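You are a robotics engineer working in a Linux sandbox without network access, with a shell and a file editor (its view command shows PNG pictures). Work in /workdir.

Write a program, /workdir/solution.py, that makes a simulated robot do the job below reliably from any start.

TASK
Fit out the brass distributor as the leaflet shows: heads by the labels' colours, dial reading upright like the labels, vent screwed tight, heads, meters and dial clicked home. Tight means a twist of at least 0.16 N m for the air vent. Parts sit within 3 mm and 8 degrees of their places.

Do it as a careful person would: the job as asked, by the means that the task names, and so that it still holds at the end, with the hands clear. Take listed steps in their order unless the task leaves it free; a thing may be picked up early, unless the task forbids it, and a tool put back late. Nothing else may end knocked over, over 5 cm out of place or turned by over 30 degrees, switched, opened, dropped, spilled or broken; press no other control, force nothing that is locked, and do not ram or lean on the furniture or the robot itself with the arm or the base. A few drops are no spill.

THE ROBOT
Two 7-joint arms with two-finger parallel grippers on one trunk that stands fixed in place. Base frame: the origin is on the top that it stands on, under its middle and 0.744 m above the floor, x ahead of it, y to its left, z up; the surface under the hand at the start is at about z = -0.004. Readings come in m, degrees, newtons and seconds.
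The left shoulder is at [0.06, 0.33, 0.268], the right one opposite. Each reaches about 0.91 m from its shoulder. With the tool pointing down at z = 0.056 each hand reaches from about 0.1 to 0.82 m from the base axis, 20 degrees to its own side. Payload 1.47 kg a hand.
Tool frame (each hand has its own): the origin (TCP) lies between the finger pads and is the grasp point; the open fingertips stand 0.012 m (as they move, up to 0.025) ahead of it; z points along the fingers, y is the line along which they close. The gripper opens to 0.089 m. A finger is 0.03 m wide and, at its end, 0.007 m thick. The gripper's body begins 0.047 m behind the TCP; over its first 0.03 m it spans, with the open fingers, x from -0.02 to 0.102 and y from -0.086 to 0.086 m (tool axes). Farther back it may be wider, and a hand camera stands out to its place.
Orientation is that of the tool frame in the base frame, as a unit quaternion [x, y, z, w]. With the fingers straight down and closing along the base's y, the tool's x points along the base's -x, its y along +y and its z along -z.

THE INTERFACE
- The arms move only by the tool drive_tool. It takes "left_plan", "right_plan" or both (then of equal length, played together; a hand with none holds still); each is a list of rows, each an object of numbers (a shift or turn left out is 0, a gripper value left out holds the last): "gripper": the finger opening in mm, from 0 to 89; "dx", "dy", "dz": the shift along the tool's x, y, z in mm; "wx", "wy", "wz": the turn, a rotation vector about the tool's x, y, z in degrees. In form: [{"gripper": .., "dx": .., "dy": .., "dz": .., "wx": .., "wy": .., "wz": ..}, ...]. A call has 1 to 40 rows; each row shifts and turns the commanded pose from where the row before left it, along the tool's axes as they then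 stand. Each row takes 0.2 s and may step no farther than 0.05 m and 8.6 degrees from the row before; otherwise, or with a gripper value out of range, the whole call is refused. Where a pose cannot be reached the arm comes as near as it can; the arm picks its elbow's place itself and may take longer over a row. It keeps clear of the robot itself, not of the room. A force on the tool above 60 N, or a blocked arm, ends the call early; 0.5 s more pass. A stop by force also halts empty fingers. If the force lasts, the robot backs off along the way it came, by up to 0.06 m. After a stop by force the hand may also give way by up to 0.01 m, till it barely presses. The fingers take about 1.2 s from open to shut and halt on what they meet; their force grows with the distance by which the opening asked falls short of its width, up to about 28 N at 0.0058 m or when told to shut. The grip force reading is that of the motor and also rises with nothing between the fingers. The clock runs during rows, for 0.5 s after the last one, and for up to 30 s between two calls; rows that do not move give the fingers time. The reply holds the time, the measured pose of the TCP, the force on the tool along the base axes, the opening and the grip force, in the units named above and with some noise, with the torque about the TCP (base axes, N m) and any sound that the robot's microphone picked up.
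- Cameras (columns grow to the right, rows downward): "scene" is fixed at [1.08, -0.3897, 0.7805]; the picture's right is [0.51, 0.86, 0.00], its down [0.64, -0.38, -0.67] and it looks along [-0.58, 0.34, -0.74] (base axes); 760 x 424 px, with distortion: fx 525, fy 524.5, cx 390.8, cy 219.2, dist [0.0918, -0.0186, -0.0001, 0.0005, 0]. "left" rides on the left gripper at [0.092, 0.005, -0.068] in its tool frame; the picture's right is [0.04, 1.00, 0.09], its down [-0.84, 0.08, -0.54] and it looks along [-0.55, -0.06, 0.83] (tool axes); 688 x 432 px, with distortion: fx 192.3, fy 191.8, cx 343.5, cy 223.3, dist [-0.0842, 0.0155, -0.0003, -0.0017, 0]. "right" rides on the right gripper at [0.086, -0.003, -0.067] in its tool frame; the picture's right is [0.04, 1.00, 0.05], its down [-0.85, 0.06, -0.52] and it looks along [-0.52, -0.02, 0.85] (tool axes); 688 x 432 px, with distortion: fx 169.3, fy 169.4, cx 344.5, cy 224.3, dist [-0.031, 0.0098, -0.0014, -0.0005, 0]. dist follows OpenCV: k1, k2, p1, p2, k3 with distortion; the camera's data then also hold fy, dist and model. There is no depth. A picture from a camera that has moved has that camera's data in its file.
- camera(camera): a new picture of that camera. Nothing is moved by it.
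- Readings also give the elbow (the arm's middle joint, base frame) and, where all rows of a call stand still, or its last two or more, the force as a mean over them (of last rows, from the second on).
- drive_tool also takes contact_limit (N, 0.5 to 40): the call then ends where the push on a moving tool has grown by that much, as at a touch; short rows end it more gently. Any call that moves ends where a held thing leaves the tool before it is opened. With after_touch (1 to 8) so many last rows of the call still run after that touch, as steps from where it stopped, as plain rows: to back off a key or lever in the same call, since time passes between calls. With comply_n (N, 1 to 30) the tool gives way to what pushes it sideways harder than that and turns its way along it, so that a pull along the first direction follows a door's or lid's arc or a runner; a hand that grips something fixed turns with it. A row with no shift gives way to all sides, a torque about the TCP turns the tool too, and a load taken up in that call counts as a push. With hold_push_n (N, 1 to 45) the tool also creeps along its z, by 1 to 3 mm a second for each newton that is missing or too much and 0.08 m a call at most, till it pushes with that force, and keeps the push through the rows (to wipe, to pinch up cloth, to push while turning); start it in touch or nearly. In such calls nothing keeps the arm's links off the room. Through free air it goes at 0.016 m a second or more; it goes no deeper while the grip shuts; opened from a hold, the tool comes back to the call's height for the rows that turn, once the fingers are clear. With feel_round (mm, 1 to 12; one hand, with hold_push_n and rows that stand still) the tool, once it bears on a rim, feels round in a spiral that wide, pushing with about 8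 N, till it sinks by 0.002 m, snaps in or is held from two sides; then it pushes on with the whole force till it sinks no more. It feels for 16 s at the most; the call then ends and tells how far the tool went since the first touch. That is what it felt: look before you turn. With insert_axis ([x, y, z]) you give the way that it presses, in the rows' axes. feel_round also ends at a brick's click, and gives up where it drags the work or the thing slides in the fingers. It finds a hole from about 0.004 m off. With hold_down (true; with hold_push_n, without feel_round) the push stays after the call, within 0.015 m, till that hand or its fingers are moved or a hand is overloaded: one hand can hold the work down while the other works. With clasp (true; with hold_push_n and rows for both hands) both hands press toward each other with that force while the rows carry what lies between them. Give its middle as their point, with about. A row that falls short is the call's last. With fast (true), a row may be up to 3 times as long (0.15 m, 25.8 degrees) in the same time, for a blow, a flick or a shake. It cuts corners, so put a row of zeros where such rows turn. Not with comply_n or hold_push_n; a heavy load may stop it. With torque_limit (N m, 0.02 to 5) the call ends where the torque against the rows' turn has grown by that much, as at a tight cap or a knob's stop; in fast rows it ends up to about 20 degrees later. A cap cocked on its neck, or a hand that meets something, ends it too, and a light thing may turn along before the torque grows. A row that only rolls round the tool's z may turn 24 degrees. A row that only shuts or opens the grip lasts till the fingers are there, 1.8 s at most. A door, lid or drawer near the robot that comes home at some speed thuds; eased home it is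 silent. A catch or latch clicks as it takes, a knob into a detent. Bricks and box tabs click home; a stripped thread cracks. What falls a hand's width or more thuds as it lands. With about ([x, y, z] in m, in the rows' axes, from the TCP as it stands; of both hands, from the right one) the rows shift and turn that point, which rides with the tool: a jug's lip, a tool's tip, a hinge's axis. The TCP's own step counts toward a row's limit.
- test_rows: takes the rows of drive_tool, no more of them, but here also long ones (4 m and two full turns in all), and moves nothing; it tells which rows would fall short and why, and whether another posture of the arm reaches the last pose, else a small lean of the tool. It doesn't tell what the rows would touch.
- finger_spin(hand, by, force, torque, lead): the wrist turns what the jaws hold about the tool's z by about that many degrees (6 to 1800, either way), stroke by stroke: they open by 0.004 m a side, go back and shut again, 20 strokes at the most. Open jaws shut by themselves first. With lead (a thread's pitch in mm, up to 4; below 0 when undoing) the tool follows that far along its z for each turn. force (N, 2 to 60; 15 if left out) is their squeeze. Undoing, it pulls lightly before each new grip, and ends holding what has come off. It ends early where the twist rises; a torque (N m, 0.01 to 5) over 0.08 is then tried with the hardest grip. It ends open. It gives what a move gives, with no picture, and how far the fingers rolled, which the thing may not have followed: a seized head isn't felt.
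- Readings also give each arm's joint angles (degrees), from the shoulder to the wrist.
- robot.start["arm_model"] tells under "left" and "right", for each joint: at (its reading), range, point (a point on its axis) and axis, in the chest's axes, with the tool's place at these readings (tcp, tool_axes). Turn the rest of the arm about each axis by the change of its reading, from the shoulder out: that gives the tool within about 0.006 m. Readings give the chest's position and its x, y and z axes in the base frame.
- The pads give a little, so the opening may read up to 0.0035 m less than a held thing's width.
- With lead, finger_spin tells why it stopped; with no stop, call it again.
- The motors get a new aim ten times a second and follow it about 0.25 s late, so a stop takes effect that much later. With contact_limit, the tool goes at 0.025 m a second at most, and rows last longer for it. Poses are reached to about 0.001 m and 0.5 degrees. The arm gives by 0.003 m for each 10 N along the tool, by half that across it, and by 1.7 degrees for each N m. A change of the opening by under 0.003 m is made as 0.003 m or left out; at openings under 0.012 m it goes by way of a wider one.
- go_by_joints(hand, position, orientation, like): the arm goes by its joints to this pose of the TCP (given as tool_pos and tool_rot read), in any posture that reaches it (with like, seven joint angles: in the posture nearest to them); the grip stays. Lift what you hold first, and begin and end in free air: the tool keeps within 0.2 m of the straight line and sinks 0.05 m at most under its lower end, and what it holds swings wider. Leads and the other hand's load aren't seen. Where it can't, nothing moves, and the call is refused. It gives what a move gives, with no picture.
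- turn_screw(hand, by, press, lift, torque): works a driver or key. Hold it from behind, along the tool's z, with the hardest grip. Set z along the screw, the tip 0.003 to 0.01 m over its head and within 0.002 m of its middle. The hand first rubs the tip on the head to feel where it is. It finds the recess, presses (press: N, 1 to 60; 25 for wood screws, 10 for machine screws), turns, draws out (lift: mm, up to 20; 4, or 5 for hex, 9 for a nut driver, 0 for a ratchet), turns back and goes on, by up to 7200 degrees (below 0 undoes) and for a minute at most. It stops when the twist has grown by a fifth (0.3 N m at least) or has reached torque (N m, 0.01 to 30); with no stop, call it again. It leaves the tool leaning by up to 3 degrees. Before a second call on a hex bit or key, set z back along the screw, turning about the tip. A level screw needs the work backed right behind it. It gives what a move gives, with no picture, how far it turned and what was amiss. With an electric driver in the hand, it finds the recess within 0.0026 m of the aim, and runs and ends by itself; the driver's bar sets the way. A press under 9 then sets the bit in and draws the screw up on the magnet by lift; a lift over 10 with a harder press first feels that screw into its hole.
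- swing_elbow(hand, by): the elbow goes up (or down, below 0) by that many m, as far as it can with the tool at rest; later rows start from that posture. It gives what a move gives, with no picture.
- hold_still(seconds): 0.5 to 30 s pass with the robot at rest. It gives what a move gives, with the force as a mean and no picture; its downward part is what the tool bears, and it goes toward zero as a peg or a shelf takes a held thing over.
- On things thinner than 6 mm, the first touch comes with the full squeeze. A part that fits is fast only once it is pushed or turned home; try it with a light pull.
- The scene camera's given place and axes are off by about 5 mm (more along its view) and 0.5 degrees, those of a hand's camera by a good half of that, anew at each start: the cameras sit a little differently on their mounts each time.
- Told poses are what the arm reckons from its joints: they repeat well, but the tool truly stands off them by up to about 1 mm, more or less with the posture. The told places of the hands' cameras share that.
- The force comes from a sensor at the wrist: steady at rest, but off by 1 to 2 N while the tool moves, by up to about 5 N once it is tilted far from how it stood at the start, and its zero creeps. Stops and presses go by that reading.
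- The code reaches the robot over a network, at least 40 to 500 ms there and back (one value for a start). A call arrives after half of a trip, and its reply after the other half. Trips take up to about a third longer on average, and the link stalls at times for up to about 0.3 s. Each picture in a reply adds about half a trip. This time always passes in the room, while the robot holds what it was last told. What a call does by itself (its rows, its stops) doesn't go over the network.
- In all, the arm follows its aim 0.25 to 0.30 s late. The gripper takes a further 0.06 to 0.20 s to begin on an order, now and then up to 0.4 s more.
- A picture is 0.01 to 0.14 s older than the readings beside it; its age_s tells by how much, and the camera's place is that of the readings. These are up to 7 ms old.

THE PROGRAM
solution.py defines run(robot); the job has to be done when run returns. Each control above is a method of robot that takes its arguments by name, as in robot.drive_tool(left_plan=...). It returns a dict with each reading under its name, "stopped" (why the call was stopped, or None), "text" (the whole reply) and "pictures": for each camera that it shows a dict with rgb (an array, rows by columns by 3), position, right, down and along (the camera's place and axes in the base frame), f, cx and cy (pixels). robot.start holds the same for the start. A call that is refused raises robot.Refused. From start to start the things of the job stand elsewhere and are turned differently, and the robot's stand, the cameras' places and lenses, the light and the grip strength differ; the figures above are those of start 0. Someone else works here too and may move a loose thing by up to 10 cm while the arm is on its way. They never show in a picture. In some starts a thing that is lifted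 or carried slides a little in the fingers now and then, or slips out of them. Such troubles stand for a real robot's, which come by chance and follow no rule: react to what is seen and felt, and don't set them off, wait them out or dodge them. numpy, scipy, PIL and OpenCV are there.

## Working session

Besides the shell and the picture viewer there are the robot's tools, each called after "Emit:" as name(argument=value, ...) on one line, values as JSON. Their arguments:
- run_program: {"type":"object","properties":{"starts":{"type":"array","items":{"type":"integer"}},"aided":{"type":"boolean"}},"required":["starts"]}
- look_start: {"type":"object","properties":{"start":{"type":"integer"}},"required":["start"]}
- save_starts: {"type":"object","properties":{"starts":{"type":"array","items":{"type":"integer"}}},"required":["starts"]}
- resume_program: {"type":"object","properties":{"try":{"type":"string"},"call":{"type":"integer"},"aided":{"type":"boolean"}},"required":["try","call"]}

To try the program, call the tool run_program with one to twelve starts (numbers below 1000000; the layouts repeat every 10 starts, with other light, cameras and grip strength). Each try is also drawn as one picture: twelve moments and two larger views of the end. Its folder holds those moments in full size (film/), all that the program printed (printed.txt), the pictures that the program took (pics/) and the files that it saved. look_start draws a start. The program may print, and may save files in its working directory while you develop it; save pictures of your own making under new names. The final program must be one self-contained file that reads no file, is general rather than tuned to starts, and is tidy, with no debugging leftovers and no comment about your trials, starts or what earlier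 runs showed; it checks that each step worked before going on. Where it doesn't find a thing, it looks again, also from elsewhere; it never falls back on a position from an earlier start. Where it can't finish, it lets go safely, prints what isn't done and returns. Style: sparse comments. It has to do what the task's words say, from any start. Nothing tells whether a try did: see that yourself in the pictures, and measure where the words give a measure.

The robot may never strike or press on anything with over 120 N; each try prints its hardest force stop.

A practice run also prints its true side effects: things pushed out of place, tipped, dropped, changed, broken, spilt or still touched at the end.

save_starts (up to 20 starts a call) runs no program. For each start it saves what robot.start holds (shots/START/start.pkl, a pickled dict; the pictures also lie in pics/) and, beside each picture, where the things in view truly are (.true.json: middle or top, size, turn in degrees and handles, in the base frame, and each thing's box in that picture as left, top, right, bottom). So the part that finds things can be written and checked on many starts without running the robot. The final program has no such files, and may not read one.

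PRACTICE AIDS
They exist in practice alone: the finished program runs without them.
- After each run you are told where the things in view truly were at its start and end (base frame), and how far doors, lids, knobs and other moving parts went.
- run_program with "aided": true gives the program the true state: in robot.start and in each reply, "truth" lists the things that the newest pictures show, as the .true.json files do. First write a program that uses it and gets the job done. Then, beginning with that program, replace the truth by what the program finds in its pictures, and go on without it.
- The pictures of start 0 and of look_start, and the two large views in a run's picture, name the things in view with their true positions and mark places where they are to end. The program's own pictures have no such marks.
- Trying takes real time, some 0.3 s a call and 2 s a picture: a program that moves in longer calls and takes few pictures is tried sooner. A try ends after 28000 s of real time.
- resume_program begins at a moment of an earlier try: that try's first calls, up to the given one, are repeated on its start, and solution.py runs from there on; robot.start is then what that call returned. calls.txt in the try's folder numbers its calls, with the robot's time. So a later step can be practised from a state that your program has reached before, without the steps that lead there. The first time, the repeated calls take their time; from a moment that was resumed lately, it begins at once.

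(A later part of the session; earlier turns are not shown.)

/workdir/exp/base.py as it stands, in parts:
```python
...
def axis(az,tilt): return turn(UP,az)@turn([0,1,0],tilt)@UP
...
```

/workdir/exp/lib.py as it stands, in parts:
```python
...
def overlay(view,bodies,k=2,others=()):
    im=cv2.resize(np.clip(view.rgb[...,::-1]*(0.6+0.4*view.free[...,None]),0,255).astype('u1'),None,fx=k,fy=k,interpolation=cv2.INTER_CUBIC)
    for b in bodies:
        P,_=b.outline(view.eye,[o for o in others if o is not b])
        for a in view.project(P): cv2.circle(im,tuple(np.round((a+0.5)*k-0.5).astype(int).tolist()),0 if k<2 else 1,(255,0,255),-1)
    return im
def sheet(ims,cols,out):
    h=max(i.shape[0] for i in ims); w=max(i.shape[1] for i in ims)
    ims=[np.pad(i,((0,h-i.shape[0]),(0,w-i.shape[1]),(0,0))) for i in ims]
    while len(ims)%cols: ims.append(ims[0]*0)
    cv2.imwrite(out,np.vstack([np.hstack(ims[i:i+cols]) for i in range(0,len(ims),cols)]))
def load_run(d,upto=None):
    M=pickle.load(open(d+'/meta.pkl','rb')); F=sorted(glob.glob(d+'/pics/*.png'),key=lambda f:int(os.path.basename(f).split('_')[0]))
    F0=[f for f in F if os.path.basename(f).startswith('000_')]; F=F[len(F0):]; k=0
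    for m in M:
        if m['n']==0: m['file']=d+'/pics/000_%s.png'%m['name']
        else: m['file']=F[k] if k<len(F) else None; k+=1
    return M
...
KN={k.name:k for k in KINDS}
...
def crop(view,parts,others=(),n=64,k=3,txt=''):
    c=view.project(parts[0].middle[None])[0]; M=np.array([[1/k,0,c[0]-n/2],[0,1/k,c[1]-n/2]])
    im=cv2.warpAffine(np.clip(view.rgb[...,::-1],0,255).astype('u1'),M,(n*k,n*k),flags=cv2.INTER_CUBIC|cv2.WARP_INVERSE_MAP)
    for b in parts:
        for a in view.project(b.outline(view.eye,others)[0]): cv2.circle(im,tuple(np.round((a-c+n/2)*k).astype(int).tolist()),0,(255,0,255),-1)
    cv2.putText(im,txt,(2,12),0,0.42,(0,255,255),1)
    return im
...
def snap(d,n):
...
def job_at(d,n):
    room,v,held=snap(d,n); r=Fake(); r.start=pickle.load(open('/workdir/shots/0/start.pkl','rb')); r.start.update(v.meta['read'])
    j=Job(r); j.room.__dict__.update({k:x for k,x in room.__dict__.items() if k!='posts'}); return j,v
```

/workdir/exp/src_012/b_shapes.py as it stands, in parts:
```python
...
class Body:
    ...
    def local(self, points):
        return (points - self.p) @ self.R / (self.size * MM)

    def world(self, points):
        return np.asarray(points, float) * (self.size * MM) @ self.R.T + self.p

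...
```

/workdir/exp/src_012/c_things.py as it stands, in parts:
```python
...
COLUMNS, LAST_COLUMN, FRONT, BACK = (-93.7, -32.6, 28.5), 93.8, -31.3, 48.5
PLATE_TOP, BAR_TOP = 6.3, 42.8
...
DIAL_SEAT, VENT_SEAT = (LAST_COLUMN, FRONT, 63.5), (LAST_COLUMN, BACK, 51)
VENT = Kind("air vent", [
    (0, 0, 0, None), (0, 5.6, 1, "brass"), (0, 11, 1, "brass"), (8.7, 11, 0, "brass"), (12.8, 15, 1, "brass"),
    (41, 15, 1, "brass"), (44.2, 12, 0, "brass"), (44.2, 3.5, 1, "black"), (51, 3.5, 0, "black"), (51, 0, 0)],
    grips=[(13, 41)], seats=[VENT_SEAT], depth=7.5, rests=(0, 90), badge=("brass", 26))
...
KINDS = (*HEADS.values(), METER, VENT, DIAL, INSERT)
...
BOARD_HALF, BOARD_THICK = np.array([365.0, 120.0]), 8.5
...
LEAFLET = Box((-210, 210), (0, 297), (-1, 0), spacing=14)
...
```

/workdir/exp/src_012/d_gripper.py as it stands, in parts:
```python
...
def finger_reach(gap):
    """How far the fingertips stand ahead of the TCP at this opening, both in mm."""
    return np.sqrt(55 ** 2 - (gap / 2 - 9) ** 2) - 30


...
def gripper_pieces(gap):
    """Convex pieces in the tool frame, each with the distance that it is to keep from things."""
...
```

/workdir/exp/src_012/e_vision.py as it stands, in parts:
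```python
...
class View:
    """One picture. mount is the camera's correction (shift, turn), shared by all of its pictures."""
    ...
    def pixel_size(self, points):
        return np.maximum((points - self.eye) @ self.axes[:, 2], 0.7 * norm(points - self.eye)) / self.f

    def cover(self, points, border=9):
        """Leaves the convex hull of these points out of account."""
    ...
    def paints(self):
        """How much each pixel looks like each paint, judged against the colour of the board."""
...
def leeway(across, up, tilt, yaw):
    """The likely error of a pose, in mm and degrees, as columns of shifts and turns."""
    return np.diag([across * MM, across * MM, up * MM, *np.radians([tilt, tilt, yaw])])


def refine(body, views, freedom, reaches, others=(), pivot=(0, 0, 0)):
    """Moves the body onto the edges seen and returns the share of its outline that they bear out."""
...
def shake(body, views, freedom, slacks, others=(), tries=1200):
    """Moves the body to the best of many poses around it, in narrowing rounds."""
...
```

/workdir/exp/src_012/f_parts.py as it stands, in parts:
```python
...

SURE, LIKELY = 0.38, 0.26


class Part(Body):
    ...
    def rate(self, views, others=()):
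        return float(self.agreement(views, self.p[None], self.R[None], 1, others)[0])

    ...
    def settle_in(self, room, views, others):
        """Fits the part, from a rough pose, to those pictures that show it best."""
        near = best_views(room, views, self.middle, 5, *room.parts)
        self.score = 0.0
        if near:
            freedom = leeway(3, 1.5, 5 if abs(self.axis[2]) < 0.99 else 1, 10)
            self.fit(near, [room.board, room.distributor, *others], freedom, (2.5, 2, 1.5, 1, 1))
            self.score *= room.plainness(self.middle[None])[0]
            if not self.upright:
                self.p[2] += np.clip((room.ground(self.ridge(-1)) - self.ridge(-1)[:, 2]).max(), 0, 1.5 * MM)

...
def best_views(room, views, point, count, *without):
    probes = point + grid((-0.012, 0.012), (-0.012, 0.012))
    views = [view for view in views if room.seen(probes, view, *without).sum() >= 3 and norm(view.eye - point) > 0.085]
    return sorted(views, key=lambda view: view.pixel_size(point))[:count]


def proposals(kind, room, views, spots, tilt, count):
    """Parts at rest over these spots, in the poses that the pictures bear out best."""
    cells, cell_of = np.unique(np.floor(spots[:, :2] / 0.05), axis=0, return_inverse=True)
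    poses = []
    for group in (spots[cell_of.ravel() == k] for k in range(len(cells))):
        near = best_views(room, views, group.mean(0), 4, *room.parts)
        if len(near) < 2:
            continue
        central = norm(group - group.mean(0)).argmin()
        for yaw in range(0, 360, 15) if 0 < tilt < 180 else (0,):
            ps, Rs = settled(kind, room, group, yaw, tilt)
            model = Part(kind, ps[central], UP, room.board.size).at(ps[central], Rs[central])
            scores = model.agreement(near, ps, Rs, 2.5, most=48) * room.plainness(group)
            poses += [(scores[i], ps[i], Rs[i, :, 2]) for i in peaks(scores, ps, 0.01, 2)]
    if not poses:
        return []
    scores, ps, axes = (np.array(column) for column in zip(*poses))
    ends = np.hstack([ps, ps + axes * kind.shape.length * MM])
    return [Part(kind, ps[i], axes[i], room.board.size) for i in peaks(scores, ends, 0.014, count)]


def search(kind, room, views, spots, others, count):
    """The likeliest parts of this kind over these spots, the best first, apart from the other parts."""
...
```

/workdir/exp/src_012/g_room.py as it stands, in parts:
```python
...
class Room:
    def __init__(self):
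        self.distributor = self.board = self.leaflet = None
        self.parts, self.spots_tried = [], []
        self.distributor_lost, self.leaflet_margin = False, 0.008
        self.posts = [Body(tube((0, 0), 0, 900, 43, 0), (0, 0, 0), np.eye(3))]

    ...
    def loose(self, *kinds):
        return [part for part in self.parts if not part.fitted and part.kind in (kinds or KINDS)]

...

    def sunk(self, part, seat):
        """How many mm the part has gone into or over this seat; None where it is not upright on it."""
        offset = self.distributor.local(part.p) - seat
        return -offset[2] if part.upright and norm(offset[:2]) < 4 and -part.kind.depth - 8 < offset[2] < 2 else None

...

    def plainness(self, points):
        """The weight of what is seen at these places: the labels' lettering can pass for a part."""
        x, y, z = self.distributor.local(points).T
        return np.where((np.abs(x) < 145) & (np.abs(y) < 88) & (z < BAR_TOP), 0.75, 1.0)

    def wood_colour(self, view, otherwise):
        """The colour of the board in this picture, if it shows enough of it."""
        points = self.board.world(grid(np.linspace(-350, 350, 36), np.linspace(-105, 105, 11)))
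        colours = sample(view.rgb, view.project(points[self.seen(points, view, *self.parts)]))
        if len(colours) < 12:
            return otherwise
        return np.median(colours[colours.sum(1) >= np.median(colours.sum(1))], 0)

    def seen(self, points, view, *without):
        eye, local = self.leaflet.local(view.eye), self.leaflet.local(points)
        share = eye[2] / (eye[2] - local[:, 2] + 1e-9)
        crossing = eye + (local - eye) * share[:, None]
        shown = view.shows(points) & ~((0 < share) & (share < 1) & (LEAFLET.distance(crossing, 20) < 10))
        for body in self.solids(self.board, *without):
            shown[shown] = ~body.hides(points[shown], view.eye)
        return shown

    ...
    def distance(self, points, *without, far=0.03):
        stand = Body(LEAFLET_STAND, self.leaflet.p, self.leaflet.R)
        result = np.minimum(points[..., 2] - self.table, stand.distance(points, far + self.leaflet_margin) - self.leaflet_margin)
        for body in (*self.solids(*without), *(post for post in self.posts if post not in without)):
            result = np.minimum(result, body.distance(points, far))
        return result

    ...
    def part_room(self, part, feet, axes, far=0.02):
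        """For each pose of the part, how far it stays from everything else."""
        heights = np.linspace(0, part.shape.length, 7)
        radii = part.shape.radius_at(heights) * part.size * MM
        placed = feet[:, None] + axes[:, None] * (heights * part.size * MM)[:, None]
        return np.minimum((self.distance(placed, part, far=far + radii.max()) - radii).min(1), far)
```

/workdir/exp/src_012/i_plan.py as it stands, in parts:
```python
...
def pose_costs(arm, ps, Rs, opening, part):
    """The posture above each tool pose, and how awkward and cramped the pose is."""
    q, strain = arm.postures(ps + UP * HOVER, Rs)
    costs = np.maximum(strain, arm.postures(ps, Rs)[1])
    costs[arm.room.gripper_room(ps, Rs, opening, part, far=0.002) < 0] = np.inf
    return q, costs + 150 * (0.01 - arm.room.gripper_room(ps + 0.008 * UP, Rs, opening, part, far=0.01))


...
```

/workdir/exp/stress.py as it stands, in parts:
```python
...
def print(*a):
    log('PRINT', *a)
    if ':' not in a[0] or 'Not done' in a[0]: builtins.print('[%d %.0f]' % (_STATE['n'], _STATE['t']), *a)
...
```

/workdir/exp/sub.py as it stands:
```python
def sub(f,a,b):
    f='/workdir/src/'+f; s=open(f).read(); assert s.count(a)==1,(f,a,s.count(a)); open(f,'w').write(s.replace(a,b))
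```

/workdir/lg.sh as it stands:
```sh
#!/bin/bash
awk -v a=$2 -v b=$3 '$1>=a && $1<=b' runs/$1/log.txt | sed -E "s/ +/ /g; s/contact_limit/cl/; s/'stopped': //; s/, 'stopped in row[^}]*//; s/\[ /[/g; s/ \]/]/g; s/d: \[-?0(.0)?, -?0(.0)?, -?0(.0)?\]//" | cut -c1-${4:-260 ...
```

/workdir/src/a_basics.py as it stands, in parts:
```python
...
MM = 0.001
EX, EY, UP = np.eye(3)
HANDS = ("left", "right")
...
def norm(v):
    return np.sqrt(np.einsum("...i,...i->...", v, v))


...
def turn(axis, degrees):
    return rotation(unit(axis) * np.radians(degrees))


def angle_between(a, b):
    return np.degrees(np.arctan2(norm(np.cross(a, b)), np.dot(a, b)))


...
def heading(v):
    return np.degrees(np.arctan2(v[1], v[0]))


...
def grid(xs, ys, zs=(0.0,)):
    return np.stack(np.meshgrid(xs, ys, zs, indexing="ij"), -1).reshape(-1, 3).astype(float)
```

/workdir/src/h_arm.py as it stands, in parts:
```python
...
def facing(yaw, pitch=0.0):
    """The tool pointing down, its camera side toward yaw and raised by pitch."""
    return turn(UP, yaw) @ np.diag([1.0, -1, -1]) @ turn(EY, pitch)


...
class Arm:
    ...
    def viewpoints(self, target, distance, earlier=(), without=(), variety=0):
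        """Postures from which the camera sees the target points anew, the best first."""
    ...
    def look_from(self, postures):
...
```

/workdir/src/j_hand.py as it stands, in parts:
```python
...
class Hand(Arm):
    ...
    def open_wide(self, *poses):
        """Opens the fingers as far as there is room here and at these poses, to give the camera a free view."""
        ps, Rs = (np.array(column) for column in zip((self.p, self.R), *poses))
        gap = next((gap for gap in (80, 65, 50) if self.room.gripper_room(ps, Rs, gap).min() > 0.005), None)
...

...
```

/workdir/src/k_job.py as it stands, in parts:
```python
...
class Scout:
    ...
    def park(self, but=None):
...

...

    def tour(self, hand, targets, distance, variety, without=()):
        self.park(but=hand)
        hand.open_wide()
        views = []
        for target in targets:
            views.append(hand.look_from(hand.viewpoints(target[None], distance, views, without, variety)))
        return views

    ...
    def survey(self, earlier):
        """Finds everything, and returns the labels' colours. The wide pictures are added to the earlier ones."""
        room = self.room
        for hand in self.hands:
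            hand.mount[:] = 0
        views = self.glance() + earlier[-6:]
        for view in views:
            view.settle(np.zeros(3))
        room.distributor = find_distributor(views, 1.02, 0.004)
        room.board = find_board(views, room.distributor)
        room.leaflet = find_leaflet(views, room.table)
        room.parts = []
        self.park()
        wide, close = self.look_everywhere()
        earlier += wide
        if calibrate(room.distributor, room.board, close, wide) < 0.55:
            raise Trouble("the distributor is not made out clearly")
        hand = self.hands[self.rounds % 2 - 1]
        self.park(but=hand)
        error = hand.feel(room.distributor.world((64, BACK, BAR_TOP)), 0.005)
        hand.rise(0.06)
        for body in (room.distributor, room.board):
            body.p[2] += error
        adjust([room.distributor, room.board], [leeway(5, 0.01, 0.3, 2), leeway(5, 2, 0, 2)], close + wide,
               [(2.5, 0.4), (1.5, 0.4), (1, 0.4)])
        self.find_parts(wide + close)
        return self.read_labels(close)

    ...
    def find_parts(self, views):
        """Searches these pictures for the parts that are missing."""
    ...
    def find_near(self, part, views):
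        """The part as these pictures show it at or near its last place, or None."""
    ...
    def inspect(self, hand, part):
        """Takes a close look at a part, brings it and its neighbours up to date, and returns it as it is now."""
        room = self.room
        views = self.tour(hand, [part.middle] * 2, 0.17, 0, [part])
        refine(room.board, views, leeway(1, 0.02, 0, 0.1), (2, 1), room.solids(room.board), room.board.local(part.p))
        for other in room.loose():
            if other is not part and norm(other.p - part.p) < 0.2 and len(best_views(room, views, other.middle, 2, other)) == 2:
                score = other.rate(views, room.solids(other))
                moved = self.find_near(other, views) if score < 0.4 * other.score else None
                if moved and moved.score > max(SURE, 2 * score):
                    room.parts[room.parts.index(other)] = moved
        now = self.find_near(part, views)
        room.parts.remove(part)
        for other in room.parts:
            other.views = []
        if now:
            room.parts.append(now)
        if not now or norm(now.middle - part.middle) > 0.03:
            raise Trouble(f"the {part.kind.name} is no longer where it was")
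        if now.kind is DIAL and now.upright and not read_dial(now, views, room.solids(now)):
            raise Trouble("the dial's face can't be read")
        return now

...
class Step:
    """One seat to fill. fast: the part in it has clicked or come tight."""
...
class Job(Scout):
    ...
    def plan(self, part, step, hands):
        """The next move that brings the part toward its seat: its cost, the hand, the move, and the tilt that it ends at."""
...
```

```bash
cd /workdir && export OMP_NUM_THREADS=1 OPENBLAS_NUM_THREADS=1 && ./lg.sh 014_start63 111 125 200; echo; ./lg.sh 014_start66 291 314 200; ./lg.sh 014_start66 566 583 200; cat exp/show.py; cat > exp/t21.py <<'E'
exec(open('/workdir/exp/lib.py').read())
ims=[]
for d,n in (('014_start63',118),('014_start66',298),('014_start62',447),('014_start64',165)):
    room,v,held=snap(d,n); ims.append(overlay(v,[room.leaflet,*room.loose()],1))
sheet(ims,2,'v/a.png')
E
python3 exp/t21.py
```

```text
 111 198.6 cam left
 111 198.6 PRINT air vent: the air vent is no longer where it was
 112 202.5 go l {q: [24, -5, 6, 142, 12, 61, 23], dq: 5} [315.7 140.1 109.4] F [-0.6, 0.2, -0.6] gap 80.4 
 113 203.4 dt l {} [315.9 140.1 109.4] F [-0.7, 0.3, -0.5] gap 80.4 
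 114 203.4 cam left
 115 204.8 go l {q: [24, -7, 6, 141, 12, 64, 23], dq: 0} [315.4 140.4 129.4] F [-0.6, 0.1, -0.5] gap 80.4 
 116 206.8 go l {q: [41, -8, 7, 138, -14, 66, -35], dq: 6} [320.9 114.3 150.] F [-0.5, 0.1, -0.4] gap 80.4 
 117 207.7 dt l {} [320.9 114.6 149.8] F [-0.5, 0.0, -0.6] gap 80.4 
 118 207.7 cam left
 118 207.7 INSPECT air vent 0.65 [321.22 140.26 6.49] ERR [0.2 0.3 0.5] tilt 91/90
 118 207.7 PRINT air vent: the fingertips can't be brought there
 119 211.9 go l {q: [37, -3, 5, 132, -6, 70, -15], dq: 4} [333.9 117.7 150.6] F [-0.6, 0.0, -0.4] gap 80.4 
 120 212.8 dt l {} [333.7 117.9 150.5] F [-0.7, 0.1, -0.3] gap 80.4 
 121 212.8 cam left
 122 214.6 go l {q: [17, -11, -1, 143, 6, 67, 13], dq: 0} [335.6 227.7 135.6] F [-0.6, 0.0, -0.6] gap 80.4 
 123 215.5 dt l {} [335.5 227.7 135.5] F [-0.4, -0.1, -0.5] gap 80.4 
 124 215.5 cam left
 124 215.5 INSPECT air vent 0.62 [321.58 139.9 6.63] ERR [0.6 -0.1 0.6] tilt 91/90
 124 215.5 PRINT air vent: the fingertips can't be brought there
 125 220.0 go l {q: [19, -10, 4, 141, 18, 63, 42], dq: 4} [343.5 151.8 150.8] F [-0.2, 0.4, -0.4] gap 80.4 

 291 629.4 cam left
 291 629.4 PRINT flow meter: the flow meter is no longer where it was
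 292 632.0 go l {q: [27, -7, -3, 140, -13, 64, -28], dq: 3} [371.5 234.8 134.] F [0.4, 0.6, 0.1] gap 80.1 
 293 632.9 dt l {} [371.5 235.1 134.] F [0.7, 1.1, 0.3] gap 80.1 
 294 632.9 cam left
 295 634.4 go l {q: [44, -21, 0, 151, -16, 66, -38], dq: 0} [288.3 178.9 148.8] F [0.2, 0.7, 0.5] gap 80.1 
 296 635.2 dt l {} [288.3 178.9 148.8] F [0.4, 0.9, 0.7] gap 80.1 
 297 635.2 cam left
 297 635.2 INSPECT flow meter 0.28 [287.55 203.82 4.76] ERR [1.5 19.8 2.8] tilt 86/96
 298 639.4 go l {q: [5, -45, -5, 167, 27, 61, 58], dq: 0} [289.7 235.3 164.2] F [0.6, 0.3, -0.5] gap 80.1 
 299 640.8 go l {q: [10, -24, -4, 173, 43, 38, 58], dq: 0} [289.6 235.2 64.7] F [0.7, 0.6, -0.5] gap 80.1 
 300 641.6 dt l {} [289.4 235.1 64.6] F [0.6, 0.8, -0.1] gap 80.1 
 301 641.6 cam left
 301 641.6 APPROACH cost 3.26 w 14.13 lean 59 moved [0.25 -0.19 -0.04] 0.29 ERR [1.8 19.6 2.7] tilt 86/96
 302 643.8 dt l {, g: 28} [289.6 235.1 64.6] F [0.8, 0.7, -0.2] gap 27.5 
 303 646.2 dt l {cl: 3.0, d: [15.5, -0.1, 31.6]} [289.4 235.2 29.5] F [0.6, 0.7, -0.1] gap 27.5 
 304 647.9 dt l {cl: 3.0, d: [2.2, 0.2, 4.7]} [288.8 235. 24.9] F [0.4, 0.6, 0.2] gap 27.5 
 305 649.5 dt l {, g: 0} [288.8 235. 24.9] F [0.5, 0.6, 0.0] gap 0.0 
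 306 651.2 dt l {, g: 28} [288.8 235. 24.9] F [0.4, 0.7, 0.1] gap 27.9 
 307 652.7 dt l {d: [-17.6, 0.1, -35.9]} [289.2 234.8 64.8] F [0.7, 0.6, 0.0] gap 27.9 
 307 652.7 PRINT flow meter: the fingers did not get hold of the flow meter
 308 655.0 dt l {, g: 80} [289.3 234.7 64.6] F [0.2, 0.9, -0.5] gap 79.6 
 309 656.4 go l {q: [12, -20, -2, 156, 28, 44, 80], dq: 0} [375.3 217.7 133.9] F [0.7, 0.7, -0.1] gap 79.6 
 310 657.2 dt l {} [375.2 218.1 133.8] F [0.6, 0.7, -0.2] gap 79.6 
 311 657.2 cam left
 312 659.0 go l {q: [22, -8, 2, 141, 19, 59, 43], dq: 2} [344. 134.9 134.2] F [0.6, 1.2, 0.1] gap 79.6 
 313 659.9 dt l {} [343.9 134.9 134.] F [0.4, 1.2, -0.1] gap 79.6 
 314 659.9 cam left
 314 659.9 PRINT flow meter: the flow meter is no longer where it was
 566 1044.6 cam left
 566 1044.6 PARTS red 0.62 gree 0.74 blue 0.71 temp 0.59 valv 0.47 valv 0.45 valv 0.40 flow 0.28
 567 1055.3 go l {q: [43, 2, -2, 134, -18, 58, 142], dq: 1} [373.8 123. 111.7] F [0.6, 0.8, -0.5] gap 79.6 
 568 1056.1 dt l {} [374. 122.6 111.9] F [0.8, 1.0, -0.4] gap 79.6 
 569 1056.1 cam left
 570 1058.1 go l {q: [34, -31, -1, 160, 0, 52, 154], dq: 0} [298.9 172.9 147.] F [0.3, 0.6, 0.0] gap 79.6 
 571 1058.9 dt l {} [298.9 172.9 146.9] F [0.3, 0.9, -0.4] gap 79.6 
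 572 1058.9 cam left
 572 1058.9 INSPECT flow meter 0.28 [285.1 194.29 4.03] ERR [-1.9 12.3 2.] tilt 97/96
 573 1062.7 dt l {, g: 26} [298.9 172.9 146.9] F [0.2, 0.5, -0.2] gap 26.4 
 574 1064.5 go l {q: [20, -17, 1, 163, 8, 45, 112], dq: 1} [286.5 226.7 66.7] F [0.8, 0.5, -0.2] gap 26.4 
 575 1065.3 dt l {} [286.5 226.5 67.] F [1.0, 0.5, -0.1] gap 26.4 
 576 1065.3 cam left
 576 1065.3 APPROACH cost 4.44 w 12.11 lean -95 moved [0.12 -0.09 0.01] 0.2 ERR [-1.8 12.2 2.] tilt 97/96
 577 1066.7 dt l {, g: 26} [286.5 226.5 67.] F [0.7, 0.7, -0.3] gap 26.4 
 578 1069.1 dt l {cl: 3.0, d: [-0.3, 7.0, 34.0]} [286. 226.7 32.5] F [0.9, 0.4, -0.1] gap 26.4 
 579 1070.8 dt l {cl: 3.0, d: [-0.2, 1.3, 5.0]} [286.8 226.8 27.4] F [0.7, 0.8, -0.1] gap 26.4 
 580 1072.2 dt l {, g: 0} [286.7 226.8 27.3] F [0.6, 0.7, -0.5] gap 0.0 
 581 1073.9 dt l {, g: 26} [286.7 226.8 27.3] F [0.6, 0.7, -0.3] gap 26.0 
 582 1075.4 dt l {d: [0.6, -8.4, -39.1]} [286.4 227.5 67.5] F [1.3, 0.5, -0.5] gap 26.0 
 582 1075.4 PRINT flow meter: the fingers did not get hold of the flow meter
 583 1080.2 go l {q: [19, -17, 2, 152, 1, 45, 140], dq: 1} [376.4 211.1 130.5] F [0.4, 0.6, -0.4] gap 26.0 
exec(open('/workdir/exp/lib.py').read())
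ims=[]; d=None
for a in sys.argv[1:]:
    if 'start' in a: d=a; continue
    room,v,held=snap(d,int(a)); bs=room.solids()+([held] if held else [])
    im=overlay(v,bs,2,[b for b in bs if b is not room.board])[100:760,330:1050].copy(); cv2.putText(im,d[-8:]+' '+a,(5,20),0,0.6,(0,255,255),2); ims.append(im)
sheet(ims,min(len(ims),2 if len(ims)<5 else 3),'v/a.png')
```

View /workdir/v/a.png

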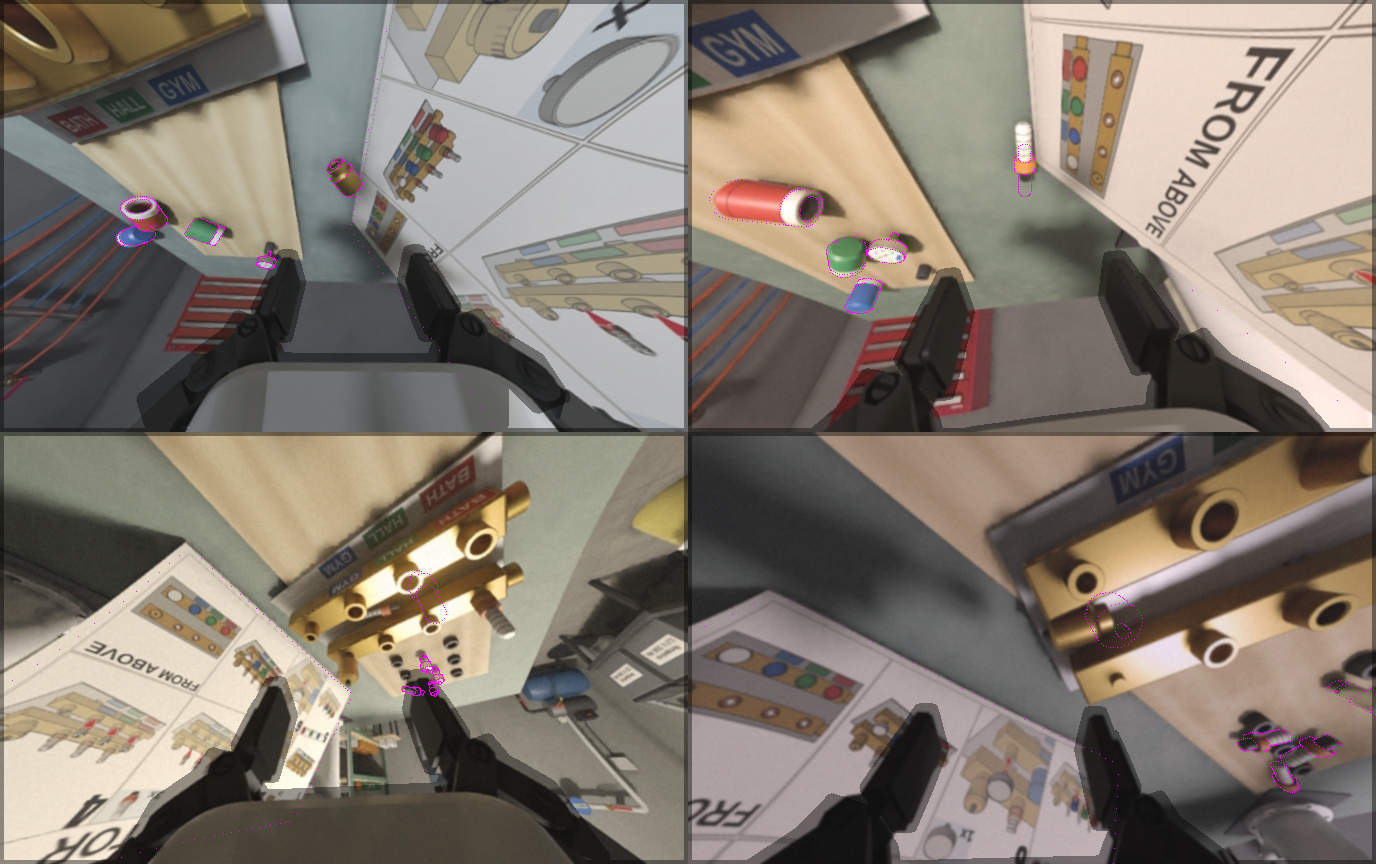

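```bash
cd /workdir && export OMP_NUM_THREADS=1 OPENBLAS_NUM_THREADS=1 && cat >> exp/lib.py <<'E'
def views_of(d,a,b,at=None):
    S=pickle.load(open('/workdir/runs/'+d+'/snap.pkl','rb')); M={m['n']:m for m in load_run('/workdir/runs/'+d)}
    mounts={h:[s['mount'] for s in S if s['name']==h][-1] for h in HANDS}; V=[]
    for s in S:
        if a<=s['n']<=b and mounts[s['name']].any():
            m=M[s['n']]; v=View(m['name'],dict(m,rgb=cv2.imread(m['file'])[...,::-1]),mounts[m['name']]); v.meta=m; r=m['read']; h=v.name
            p,R=np.array(r[h+'_tool_pos']),Rotation.from_quat(r[h+'_tool_rot']).as_matrix()
            for pts,_ in gripper_pieces(round(max(0,r[h+'_finger_gap'])*1000))[:-2]: v.cover(pts@R.T+p,3)
            v.wood=s['wood']; V.append(v)
    return V
E
cat > exp/t22.py <<'E'
exec(open('/workdir/exp/lib.py').read())
ims=[]
for d in sorted(glob.glob('runs/01[234]*')):
    d=d[5:]
    try: room,v,_=snap(d,70)
    except Exception: continue
    V=views_of(d,4,50); t=[t for t in load_run('runs/'+d)[0]['truth'] if 'leaf' in t['name']][0]
    def err(L): return np.round((L.world((0,148.5,0))-t['centre'])@turn(UP,t['yaw'])*1000), round(heading(L.R[:,0])-t['yaw'],1), round(angle_between(L.R[:,2],UP),1), round((L.p[2]-room.table)*1000,1)
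    L=room.leaflet; e0=err(L); t0=time.time()
    s=shake(L,V,leeway(7,5,0.3,1),(8,5,3,2)); e1=err(L)
    s2=refine(L,V,leeway(3,3,1,1),(3,2,1.5))
    print(d,len(V),*e0,'|',*e1,'|',*err(L),round(s,2),round(s2,2),round(time.time()-t0,1))
E
python3 exp/t22.py
```

```text
012_start1 6 [-11. -17.   3.] -0.5 59.9 6.5 | [ -0. -22.   1.] -0.3 60.1 4.3 | [ -0. -22.   1.] -0.4 59.9 4.9 0.59 0.91 0.4
012_start33 12 [  4. -22.  11.] 0.6 59.5 14.6 | [  0. -22.   1.] 0.2 59.2 4.8 | [ -0. -22.   1.] 0.2 58.9 5.7 0.57 0.88 0.7
012_start38 11 [  8. -22.  -1.] -0.2 60.3 3.7 | [ -1. -23.   1.] -0.7 60.4 4.7 | [ -1. -22.   1.] -0.7 59.7 6.0 0.52 0.87 0.6
012_start44 12 [  1. -24.  -1.] 0.2 59.7 3.1 | [ -0. -24.   2.] -0.3 60.4 4.8 | [  1. -23.   2.] -0.2 60.0 5.4 0.53 0.86 0.7
012_start47 12 [ -3. -26.  12.] -0.2 60.5 14.9 | [ -1. -23.   2.] -0.5 60.7 4.2 | [  0. -23.   2.] -0.3 60.1 5.4 0.57 0.8 0.7
012_start6 12 [ -0. -25.  12.] 0.6 59.7 14.8 | [ -0. -23.   2.] 0.4 60.1 4.5 | [ -1. -23.   3.] 0.2 60.3 5.1 0.59 0.88 0.7
013_start1 12 [-10. -17.   1.] -0.3 59.6 5.0 | [ -0. -23.   1.] -0.4 60.2 4.1 | [ -1. -23.   1.] -0.5 60.0 4.7 0.55 0.9 0.7
013_start35 12 [ -3. -16.  13.] -1.5 60.0 16.7 | [  0. -23.   2.] -0.3 60.2 5.4 | [  0. -23.   1.] -0.2 59.9 5.4 0.56 0.89 0.7
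013_start38 12 [  7. -17.  -2.] -0.5 60.6 1.0 | [ -3. -25.   4.] -0.8 60.7 7.2 | [ -4. -26.   5.] -0.8 60.4 8.3 0.45 0.7 0.7
013_start5 12 [  2. -21.   4.] -0.8 60.2 8.1 | [ -1. -22.   2.] -0.3 60.4 5.9 | [ -0. -22.   2.] -0.2 60.1 6.1 0.6 0.88 0.7
013_start52 12 [ 16. -25.  -3.] -0.4 60.3 0.1 | [  1. -24.   2.] -0.2 60.9 4.5 | [  0. -22.   2.] -0.4 60.2 5.5 0.6 0.91 0.7
013_start59 12 [ -0. -20.  -5.] -0.3 59.7 0.1 | [ -0. -23.   1.] -0.2 59.7 6.4 | [  0. -23.   1.] -0.2 60.2 5.5 0.54 0.86 0.7
014_start60 12 [  5. -24.   9.] 0.0 59.6 13.6 | [ -1. -23.   3.] 0.0 60.0 6.7 | [ -1. -23.   3.] -0.0 60.2 6.4 0.6 0.82 0.7
014_start61 12 [ 13. -23.   4.] -0.1 60.1 6.9 | [  1. -24.   3.] -0.4 60.1 5.4 | [  0. -23.   2.] -0.4 60.1 5.0 0.57 0.89 0.7
014_start62 12 [ -5. -24.   8.] -0.7 59.6 11.7 | [  0. -21.   2.] -0.5 59.5 5.8 | [  0. -23.   2.] -0.3 60.2 5.4 0.6 0.9 0.7
014_start63 12 [  9. -23.  16.] -0.5 60.1 19.8 | [ -1. -23.   2.] 0.1 59.7 6.0 | [ -1. -22.   1.] 0.1 59.6 5.8 0.61 0.85 0.7
014_start64 12 [ -4. -23.   4.] -0.3 60.5 6.9 | [  2. -23.   2.] 0.1 60.5 5.2 | [  1. -23.   2.] 0.0 59.8 6.2 0.54 0.86 0.7
014_start66 12 [  1. -25.   8.] 0.4 59.8 11.4 | [  1. -23.   2.] 0.1 60.3 4.7 | [  1. -22.   2.] 0.2 60.0 5.4 0.58 0.86 0.7
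014_start67 12 [ -4. -22.  -1.] -1.1 60.6 2.3 | [ -0. -23.   1.] -0.5 60.8 3.9 | [  1. -23.   1.] -0.3 60.4 4.6 0.56 0.86 0.7
014_start69 12 [-14. -21. -11.] 0.1 59.7 -6.2 | [ -1. -22.   1.] -0.4 60.0 5.1 | [ -1. -22.   1.] -0.6 59.3 6.1 0.51 0.85 0.7
```

```bash
cd /workdir && export OMP_NUM_THREADS=1 OPENBLAS_NUM_THREADS=1 && python3 - <<'E'
exec(open('exp/sub.py').read())
sub('g_room.py','False, 0.008','False, 0.01')
sub('g_room.py','(LEAFLET.distance(crossing, 20) < 10)','(LEAFLET.distance(crossing, 20) < 3)')
sub('g_room.py','''    def sunk(self''','''    def track_leaflet(self, views):
        shake(self.leaflet, views, leeway(7, 5, 0.3, 1), (8, 5, 3, 2))
        if refine(self.leaflet, views, leeway(3, 3, 1, 1), (3, 2, 1.5)) > 0.6:
            self.leaflet_margin = 0.001

    def sunk(self''')
sub('k_job.py','''        self.find_parts(wide + close)
''','''        room.track_leaflet(wide + close)
        self.find_parts(wide + close)
''')
E
cat > exp/t21.py <<'E'
exec(open('/workdir/exp/lib.py').read())
ims=[]
for d,a,b,name,c in (('014_start62',745,828,'flow meter',(0.452,0.054,0.021)),('014_start64',182,266,'air vent',(0.449,0.097,0.03))):
    room,v,held=snap(d,b); V=views_of(d,a,b); t=[t for v in V for t in v.meta['truth'] if t['name']==name and norm(np.subtract(t['centre'],c))<0.004][0]
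    print(d,len(V),room.distributor.local(np.array(c)),len(best_views(room,V,np.array(c),30)))
    k=KN[name]; P=[]
    for yaw in range(0,360,15):
        ax=turn(UP,yaw)@turn(EY,t['tilt'])@UP; p=Part(k,np.array(c)-ax*k.shape.length/2*room.board.size*MM,ax,room.board.size); p.settle_in(room,V[:12],room.parts); P.append(p)
    p=max(P,key=lambda p:p.score); print(p.score,p.middle,p.axis@room.distributor.R,len(p.views))
    for v in sorted(V,key=lambda v:-room.seen(p.middle+grid((-.012,0,.012),(-.012,0,.012)),v).sum()+v.pixel_size(p.middle)*2000)[:10]:
        ims.append(crop(v,[p],[room.distributor],n=80,k=3,txt='%d %.2f'%(v.meta['n'],p.rate([v],[room.distributor]))))
sheet(ims,5,'v/a.png')
E
python3 exp/t21.py
```

```text
014_start62 24 [19.18  16.472 15.869] 9
0.20003336248831685 [0.453 0.054 0.022] [ 0.981 -0.108 -0.16 ] 5
014_start64 24 [83.893  7.349 20.826] 16
0.27162513767650465 [0.449 0.097 0.031] [ 0.993  0.119 -0.003] 5
```

View /workdir/v/a.png

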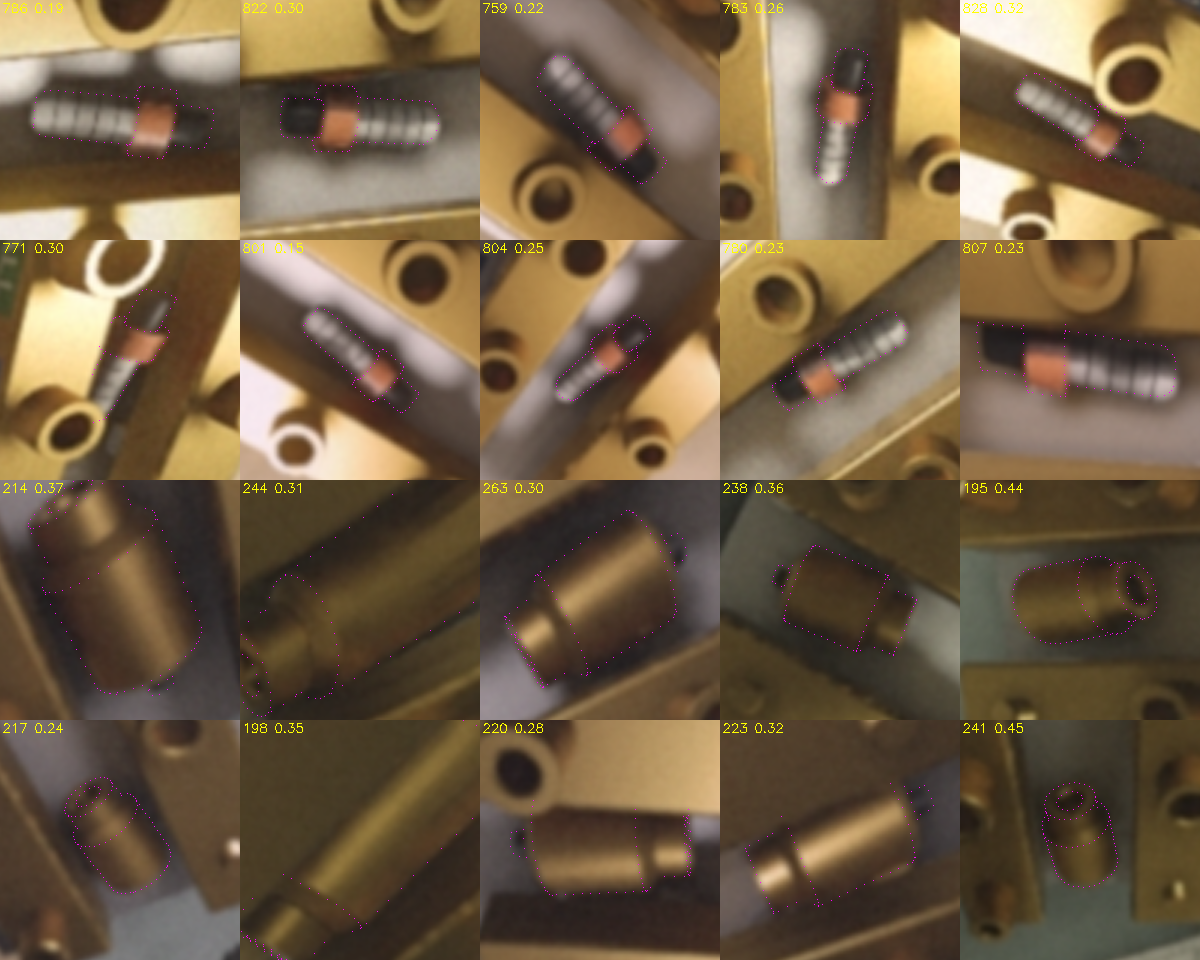

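```bash
cd /workdir && export OMP_NUM_THREADS=1 OPENBLAS_NUM_THREADS=1 && python3 - <<'E'
exec(open('exp/sub.py').read())
sub('g_room.py','''        """The weight of what is seen at these places: the labels' lettering can pass for a part."""
        x, y, z = self.distributor.local(points).T
        return np.where((np.abs(x) < 145) & (np.abs(y) < 88) & (z < BAR_TOP), 0.75, 1.0)
''','''        """The weight of what is seen at these places: lettering can pass for a part, and between the bars it is dark."""
        x, y, z = self.distributor.local(points).T
        on_plate = (np.abs(x) < 145) & (np.abs(y) < 88) & (z < BAR_TOP)
        return np.select([on_plate & (FRONT < y) & (y < BACK), on_plate], [1.3, 0.75], 1.0)
''')
sub('f_parts.py','''    cells, cell_of = np.unique(np.floor(spots[:, :2] / 0.05), axis=0, return_inverse=True)
''','''    cells, cell_of = np.unique(np.column_stack([spots[:, :2] // 0.05, room.plainness(spots)]), axis=0, return_inverse=True)
''')
E
cat > exp/t23.py <<'E'
exec(open('/workdir/exp/lib.py').read())
def full(room): return room.board.world(grid(*(np.arange(-half, half, 3) for half in BOARD_HALF + 200)))
if sys.argv[1]=='a':
  for d,a,b,name,c in (('014_start62',745,786,'flow meter',(0.452,0.054,0.021)),('014_start62',787,828,'flow meter',(0.452,0.054,0.021)),('014_start62',829,869,'flow meter',(0.452,0.054,0.021)),('014_start62',441,447,'flow meter',(0.452,0.054,0.021)),
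    ('014_start64',182,223,'air vent',(0.449,0.097,0.03)),('014_start64',224,266,'air vent',(0.449,0.097,0.03)),('014_start64',267,307,'air vent',(0.449,0.097,0.03)),
    ('014_start66',315,355,'flow meter',(0.286,0.184,0.002)),('014_start66',356,397,'flow meter',(0.286,0.184,0.002)),('014_start66',292,297,'flow meter',(0.286,0.184,0.002)),('014_start66',285,291,'flow meter',(0.286,0.184,0.002))):
    room,v,held=snap(d,b); room.track_leaflet(views_of(d,4,50)); V=views_of(d,a,b); t0=time.time()
    T=[t for m in load_run('runs/'+d) if a<=m['n']<=b+30 for t in m['truth']]
    room.parts=[p for p in room.parts if any(norm(p.middle-t['centre'])<0.006 for t in T) and norm(p.middle-c)>0.01]
    P=search(KN[name],room,V,full(room),room.parts,1)
    print(d,b,[(round(p.score,2),round(norm(p.middle-c)*1000)) for p in P[:4]],round(time.time()-t0,1))
else:
  for d in sorted(glob.glob('runs/01[34]*')):
    d=d[5:]; room,v,_=snap(d,66); V=views_of(d,4,50); room.track_leaflet(V); out=[]
    spots=room.distributor.world(grid(np.arange(-145,145,3),np.arange(-88,88,3)))
    for k in KINDS:
        for W in (V,V[-2:]):
            P=search(k,room,W,spots,room.parts,1); out.append('%s %s'%(k.name[:4] if W is V else '/','%.2f%s'%(P[0].score,{1.3:'c',0.75:'l',1.0:'t'}[room.plainness(P[0].middle[None])[0]]) if P else '-'))
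    print(d,*out,flush=True)
E
python3 exp/t23.py a > v/d1.txt 2>&1 & timeout 570 python3 exp/t23.py b > v/d2.txt 2>&1; wait; cat v/d1.txt v/d2.txt
```

```text
014_start62 786 [(np.float64(0.33), 4), (np.float64(0.12), 19), (np.float64(0.12), 286), (np.float64(0.11), 82)] 5.5
014_start62 828 [(np.float64(0.33), 1), (np.float64(0.12), 212), (np.float64(0.12), 91), (np.float64(0.1), 29)] 5.6
014_start62 869 [(np.float64(0.36), 0), (np.float64(0.16), 28), (np.float64(0.12), 141), (np.float64(0.12), 120)] 5.4
014_start62 447 [(np.float64(0.56), 1), (np.float64(0.16), 110), (np.float64(0.16), 145), (np.float64(0.15), 272)] 2.7
014_start64 223 [(np.float64(0.48), 1), (np.float64(0.14), 34), (np.float64(0.09), 199), (np.float64(0.07), 99)] 9.0
014_start64 266 [(np.float64(0.27), 7), (np.float64(0.14), 32), (np.float64(0.08), 98), (np.float64(0.07), 199)] 9.5
014_start64 307 [(np.float64(0.44), 1), (np.float64(0.13), 98), (np.float64(0.08), 48), (np.float64(0.06), 91)] 9.4
014_start66 355 [(np.float64(0.55), 3), (np.float64(0.12), 500), (np.float64(0.1), 358), (np.float64(0.08), 340)] 6.2
014_start66 397 [(np.float64(0.59), 3), (np.float64(0.12), 353), (np.float64(0.11), 502), (np.float64(0.08), 288)] 5.1
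014_start66 297 [(np.float64(0.63), 2), (np.float64(0.06), 26), (0.0, 500), (0.0, 451)] 0.6
014_start66 291 [(np.float64(0.52), 2), (np.float64(0.07), 27), (np.float64(0.01), 269), (np.float64(0.0), 257)] 0.9
013_start1 red  0.07t / 0.07t gree 0.10l / 0.07t blue 0.07t / 0.09t flow 0.15c / 0.23t air  0.17t / 0.24t temp 0.20t / 0.32t valv 0.19t / 0.21t
013_start35 red  0.10l / 0.14l gree 0.06t / 0.08l blue 0.09l / 0.10t flow 0.15l / 0.17l air  0.19t / 0.23t temp 0.32c / 0.42c valv 0.28c / 0.20c
013_start38 red  0.09l / 0.11t gree 0.10l / 0.15t blue 0.09t / 0.13t flow 0.14t / 0.20t air  0.13t / 0.27t temp 0.21c / 0.34c valv 0.18t / 0.25c
013_start5 red  0.09l / 0.15t gree 0.05t / 0.13t blue 0.06l / 0.08l flow 0.14l / 0.19t air  0.13t / 0.23t temp 0.42c / 0.32c valv 0.21c / 0.26c
013_start52 red  0.13l / 0.17t gree 0.07l / 0.11l blue 0.09l / 0.11l flow 0.13t / 0.33t air  0.17t / 0.25t temp 0.29c / 0.32t valv 0.24c / 0.22t
013_start59 red  0.07l / 0.08t gree 0.05l / 0.09t blue 0.07l / 0.07t flow 0.15l / 0.16t air  0.15t / 0.27t temp 0.26c / 0.37t valv 0.30c / 0.31c
014_start60 red  0.08l / 0.11t gree 0.07t / 0.10t blue 0.08t / 0.10t flow 0.14l / 0.19t air  0.17t / 0.24t temp 0.21c / 0.34c valv 0.23c / 0.32c
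014_start61 red  0.06t / 0.09t gree 0.09t / 0.09t blue 0.08t / 0.09t flow 0.13c / 0.19t air  0.16t / 0.26t temp 0.20c / 0.30t valv 0.21l / 0.22t
014_start62 red  0.10l / 0.14l gree 0.05t / 0.08l blue 0.05t / 0.07t flow 0.12c / 0.15t air  0.17t / 0.24t temp 0.26c / 0.41c valv 0.22c / 0.38c
014_start63 red  0.08l / 0.09t gree 0.06t / 0.09l blue 0.06l / 0.11t flow 0.13c / 0.24t air  0.13t / 0.40t temp 0.22c / 0.34c valv 0.22c / 0.34c
014_start64 red  0.05t / 0.11t gree 0.05t / 0.06t blue 0.05t / 0.06t flow 0.14t / 0.18t air  0.09l / 0.33t temp 0.17c / 0.26c valv 0.22c / 0.26c
014_start66 red  0.08l / 0.18t gree 0.05t / 0.11t blue 0.06l / 0.14t flow 0.13t / 0.21t air  0.13t / 0.23t temp 0.20c / 0.26c valv 0.23c / 0.28c
014_start67 red  0.12l / 0.12t gree 0.06t / 0.11t blue 0.07l / 0.11t flow 0.13t / 0.17t air  0.18t / 0.22t temp 0.16c / 0.47c valv 0.16c / 0.22t
```

```bash
cd /workdir && export OMP_NUM_THREADS=1 OPENBLAS_NUM_THREADS=1 && grep -n "plainness" src/*.py && python3 - <<'E'
exec(open('exp/sub.py').read())
s=open('src/g_room.py').read()
a=s.index('    def plainness'); b=s.index('    def wood_colour')
s=s[:a]+'''    def zone(self, points):
        """0 in the open, 1 on the rim of the distributor's plate, 2 between its bars."""
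        x, y, z = self.distributor.local(points).T
        return ((np.abs(x) < 145) & (np.abs(y) < 88) & (z < BAR_TOP)) * np.where((FRONT < y) & (y < BACK), 2, 1)

    def plainness(self, kind, points):
        """The weight of what is seen at these places: lettering can pass for a part, and shade dulls the paints."""
        return np.array([1, 0.75, 1 if kind.badge[0] == "busy" else 1.3])[self.zone(points)]

'''+s[b:]
open('src/g_room.py','w').write(s)
sub('f_parts.py','room.plainness(spots)]','room.zone(spots)]')
sub('f_parts.py','room.plainness(self.middle[None])[0]','room.plainness(self.kind, self.middle)')
sub('f_parts.py','room.plainness(group)','room.plainness(kind, group)')
sub('f_parts.py','SURE, LIKELY = 0.38, 0.26\n','SURE, LIKELY = 0.38, 0.26\nAROUND = grid((-0.012, 0.012), (-0.012, 0.012))\n')
sub('f_parts.py','''    probes = point + grid((-0.012, 0.012), (-0.012, 0.012))
    views = [view for view in views if room.seen(probes, view''','''    views = [view for view in views if room.seen(point + AROUND, view''')
sub('k_job.py','''    def tour(self, hand, targets, distance, variety, without=()):
        self.park(but=hand)
        hand.open_wide()
        views = []
        for target in targets:
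            views.append(hand.look_from(hand.viewpoints(target[None], distance''','''    def tour(self, hand, targets, distance, variety, without=(), earlier=()):
        self.park(but=hand)
        hand.open_wide()
        views = list(earlier)
        for target in targets:
            views.append(hand.look_from(hand.viewpoints(target + AROUND, distance''')
sub('k_job.py','''        now = self.find_near(part, views)
        room.parts.remove(part)
''','''        now = self.find_near(part, views)
        if not now or now.score < 1.1 * SURE:
            views = self.tour(hand, [(now or part).middle] * 2, 0.17, 1.5, [part], views)
            now = self.find_near(part, views)
        room.parts.remove(part)
''')
E
cat > exp/t21.py <<'E'
exec(open('/workdir/exp/lib.py').read())
j,v=job_at('014_start63',121); room=j.room; room.track_leaflet(views_of('014_start63',4,50)); p=room.loose(VENT)[0]
print(room.leaflet.local(p.middle),p.axis@room.leaflet.R,room.part_room(p,p.p[None]+0.003*UP,p.axis[None]))
c,h,m,t=j.plan(p,Step(VENT,VENT_SEAT),j.hands); print(c,h.name,t,m and m.hold and (m.hold.width,m.hold.R))
Rs=np.array([facing(y) for y in range(0,360,15)])
for h in j.hands: print(pose_costs(h,np.tile(p.top+UP*(finger_reach(0)+3)*MM,(24,1)),Rs,0,None)[1])
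for d,a,b,name in (('014_start62',745,786,'flow meter'),('014_start64',182,223,'air vent'),('014_start66',315,355,'flow meter')):
    j,v=job_at(d,b); room=j.room; room.track_leaflet(views_of(d,4,50)); j.rounds=2; j.find_parts(views_of(d,a,b)); k=KN[name]; p=room.loose(k)[-1]
    c,h,m,t=j.plan(p,Step(k,k.seats[-1]),j.hands); print(d,p.middle,p.score,c,h.name,t,m and m.hold and (m.hold.width))
E
python3 exp/t21.py
```

```text
src/f_parts.py:68:            self.score *= room.plainness(self.middle[None])[0]
src/f_parts.py:103:    cells, cell_of = np.unique(np.column_stack([spots[:, :2] // 0.05, room.plainness(spots)]), axis=0, return_inverse=True)
src/f_parts.py:113:            scores = model.agreement(near, ps, Rs, 2.5, most=48) * room.plainness(group)
src/g_room.py:61:    def plainness(self, points):
[108.284  -0.625  20.673] [ 0.814  0.282 -0.507] [-0.004]
14.293120113556538 right 90 (np.float64(31.478042614040625), array([[ 0.546, -0.797, -0.257],
       [-0.82 , -0.446, -0.358],
       [ 0.171,  0.407, -0.897]]))
[0.452 0.452 0.452 0.452 0.453 0.453 0.453 0.453   inf   inf   inf   inf   inf   inf   inf   inf 0.813 0.452 0.452 0.452 0.452 0.452 0.452 0.452]
[0.    0.    0.    0.    0.    0.    0.    0.      inf   inf   inf   inf   inf   inf   inf   inf   inf   inf 0.018 0.    0.    0.    0.    0.   ]
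014_start62 [0.452 0.058 0.023] 0.3333911100168623 inf left 0 None
014_start64 [0.449 0.097 0.031] 0.475277504639049 14.19183121778891 left 90 54.22538873349892
014_start66 [0.287 0.182 0.003] 0.5492807609514607 17.03959815440897 left 96 57.53337496123162
```

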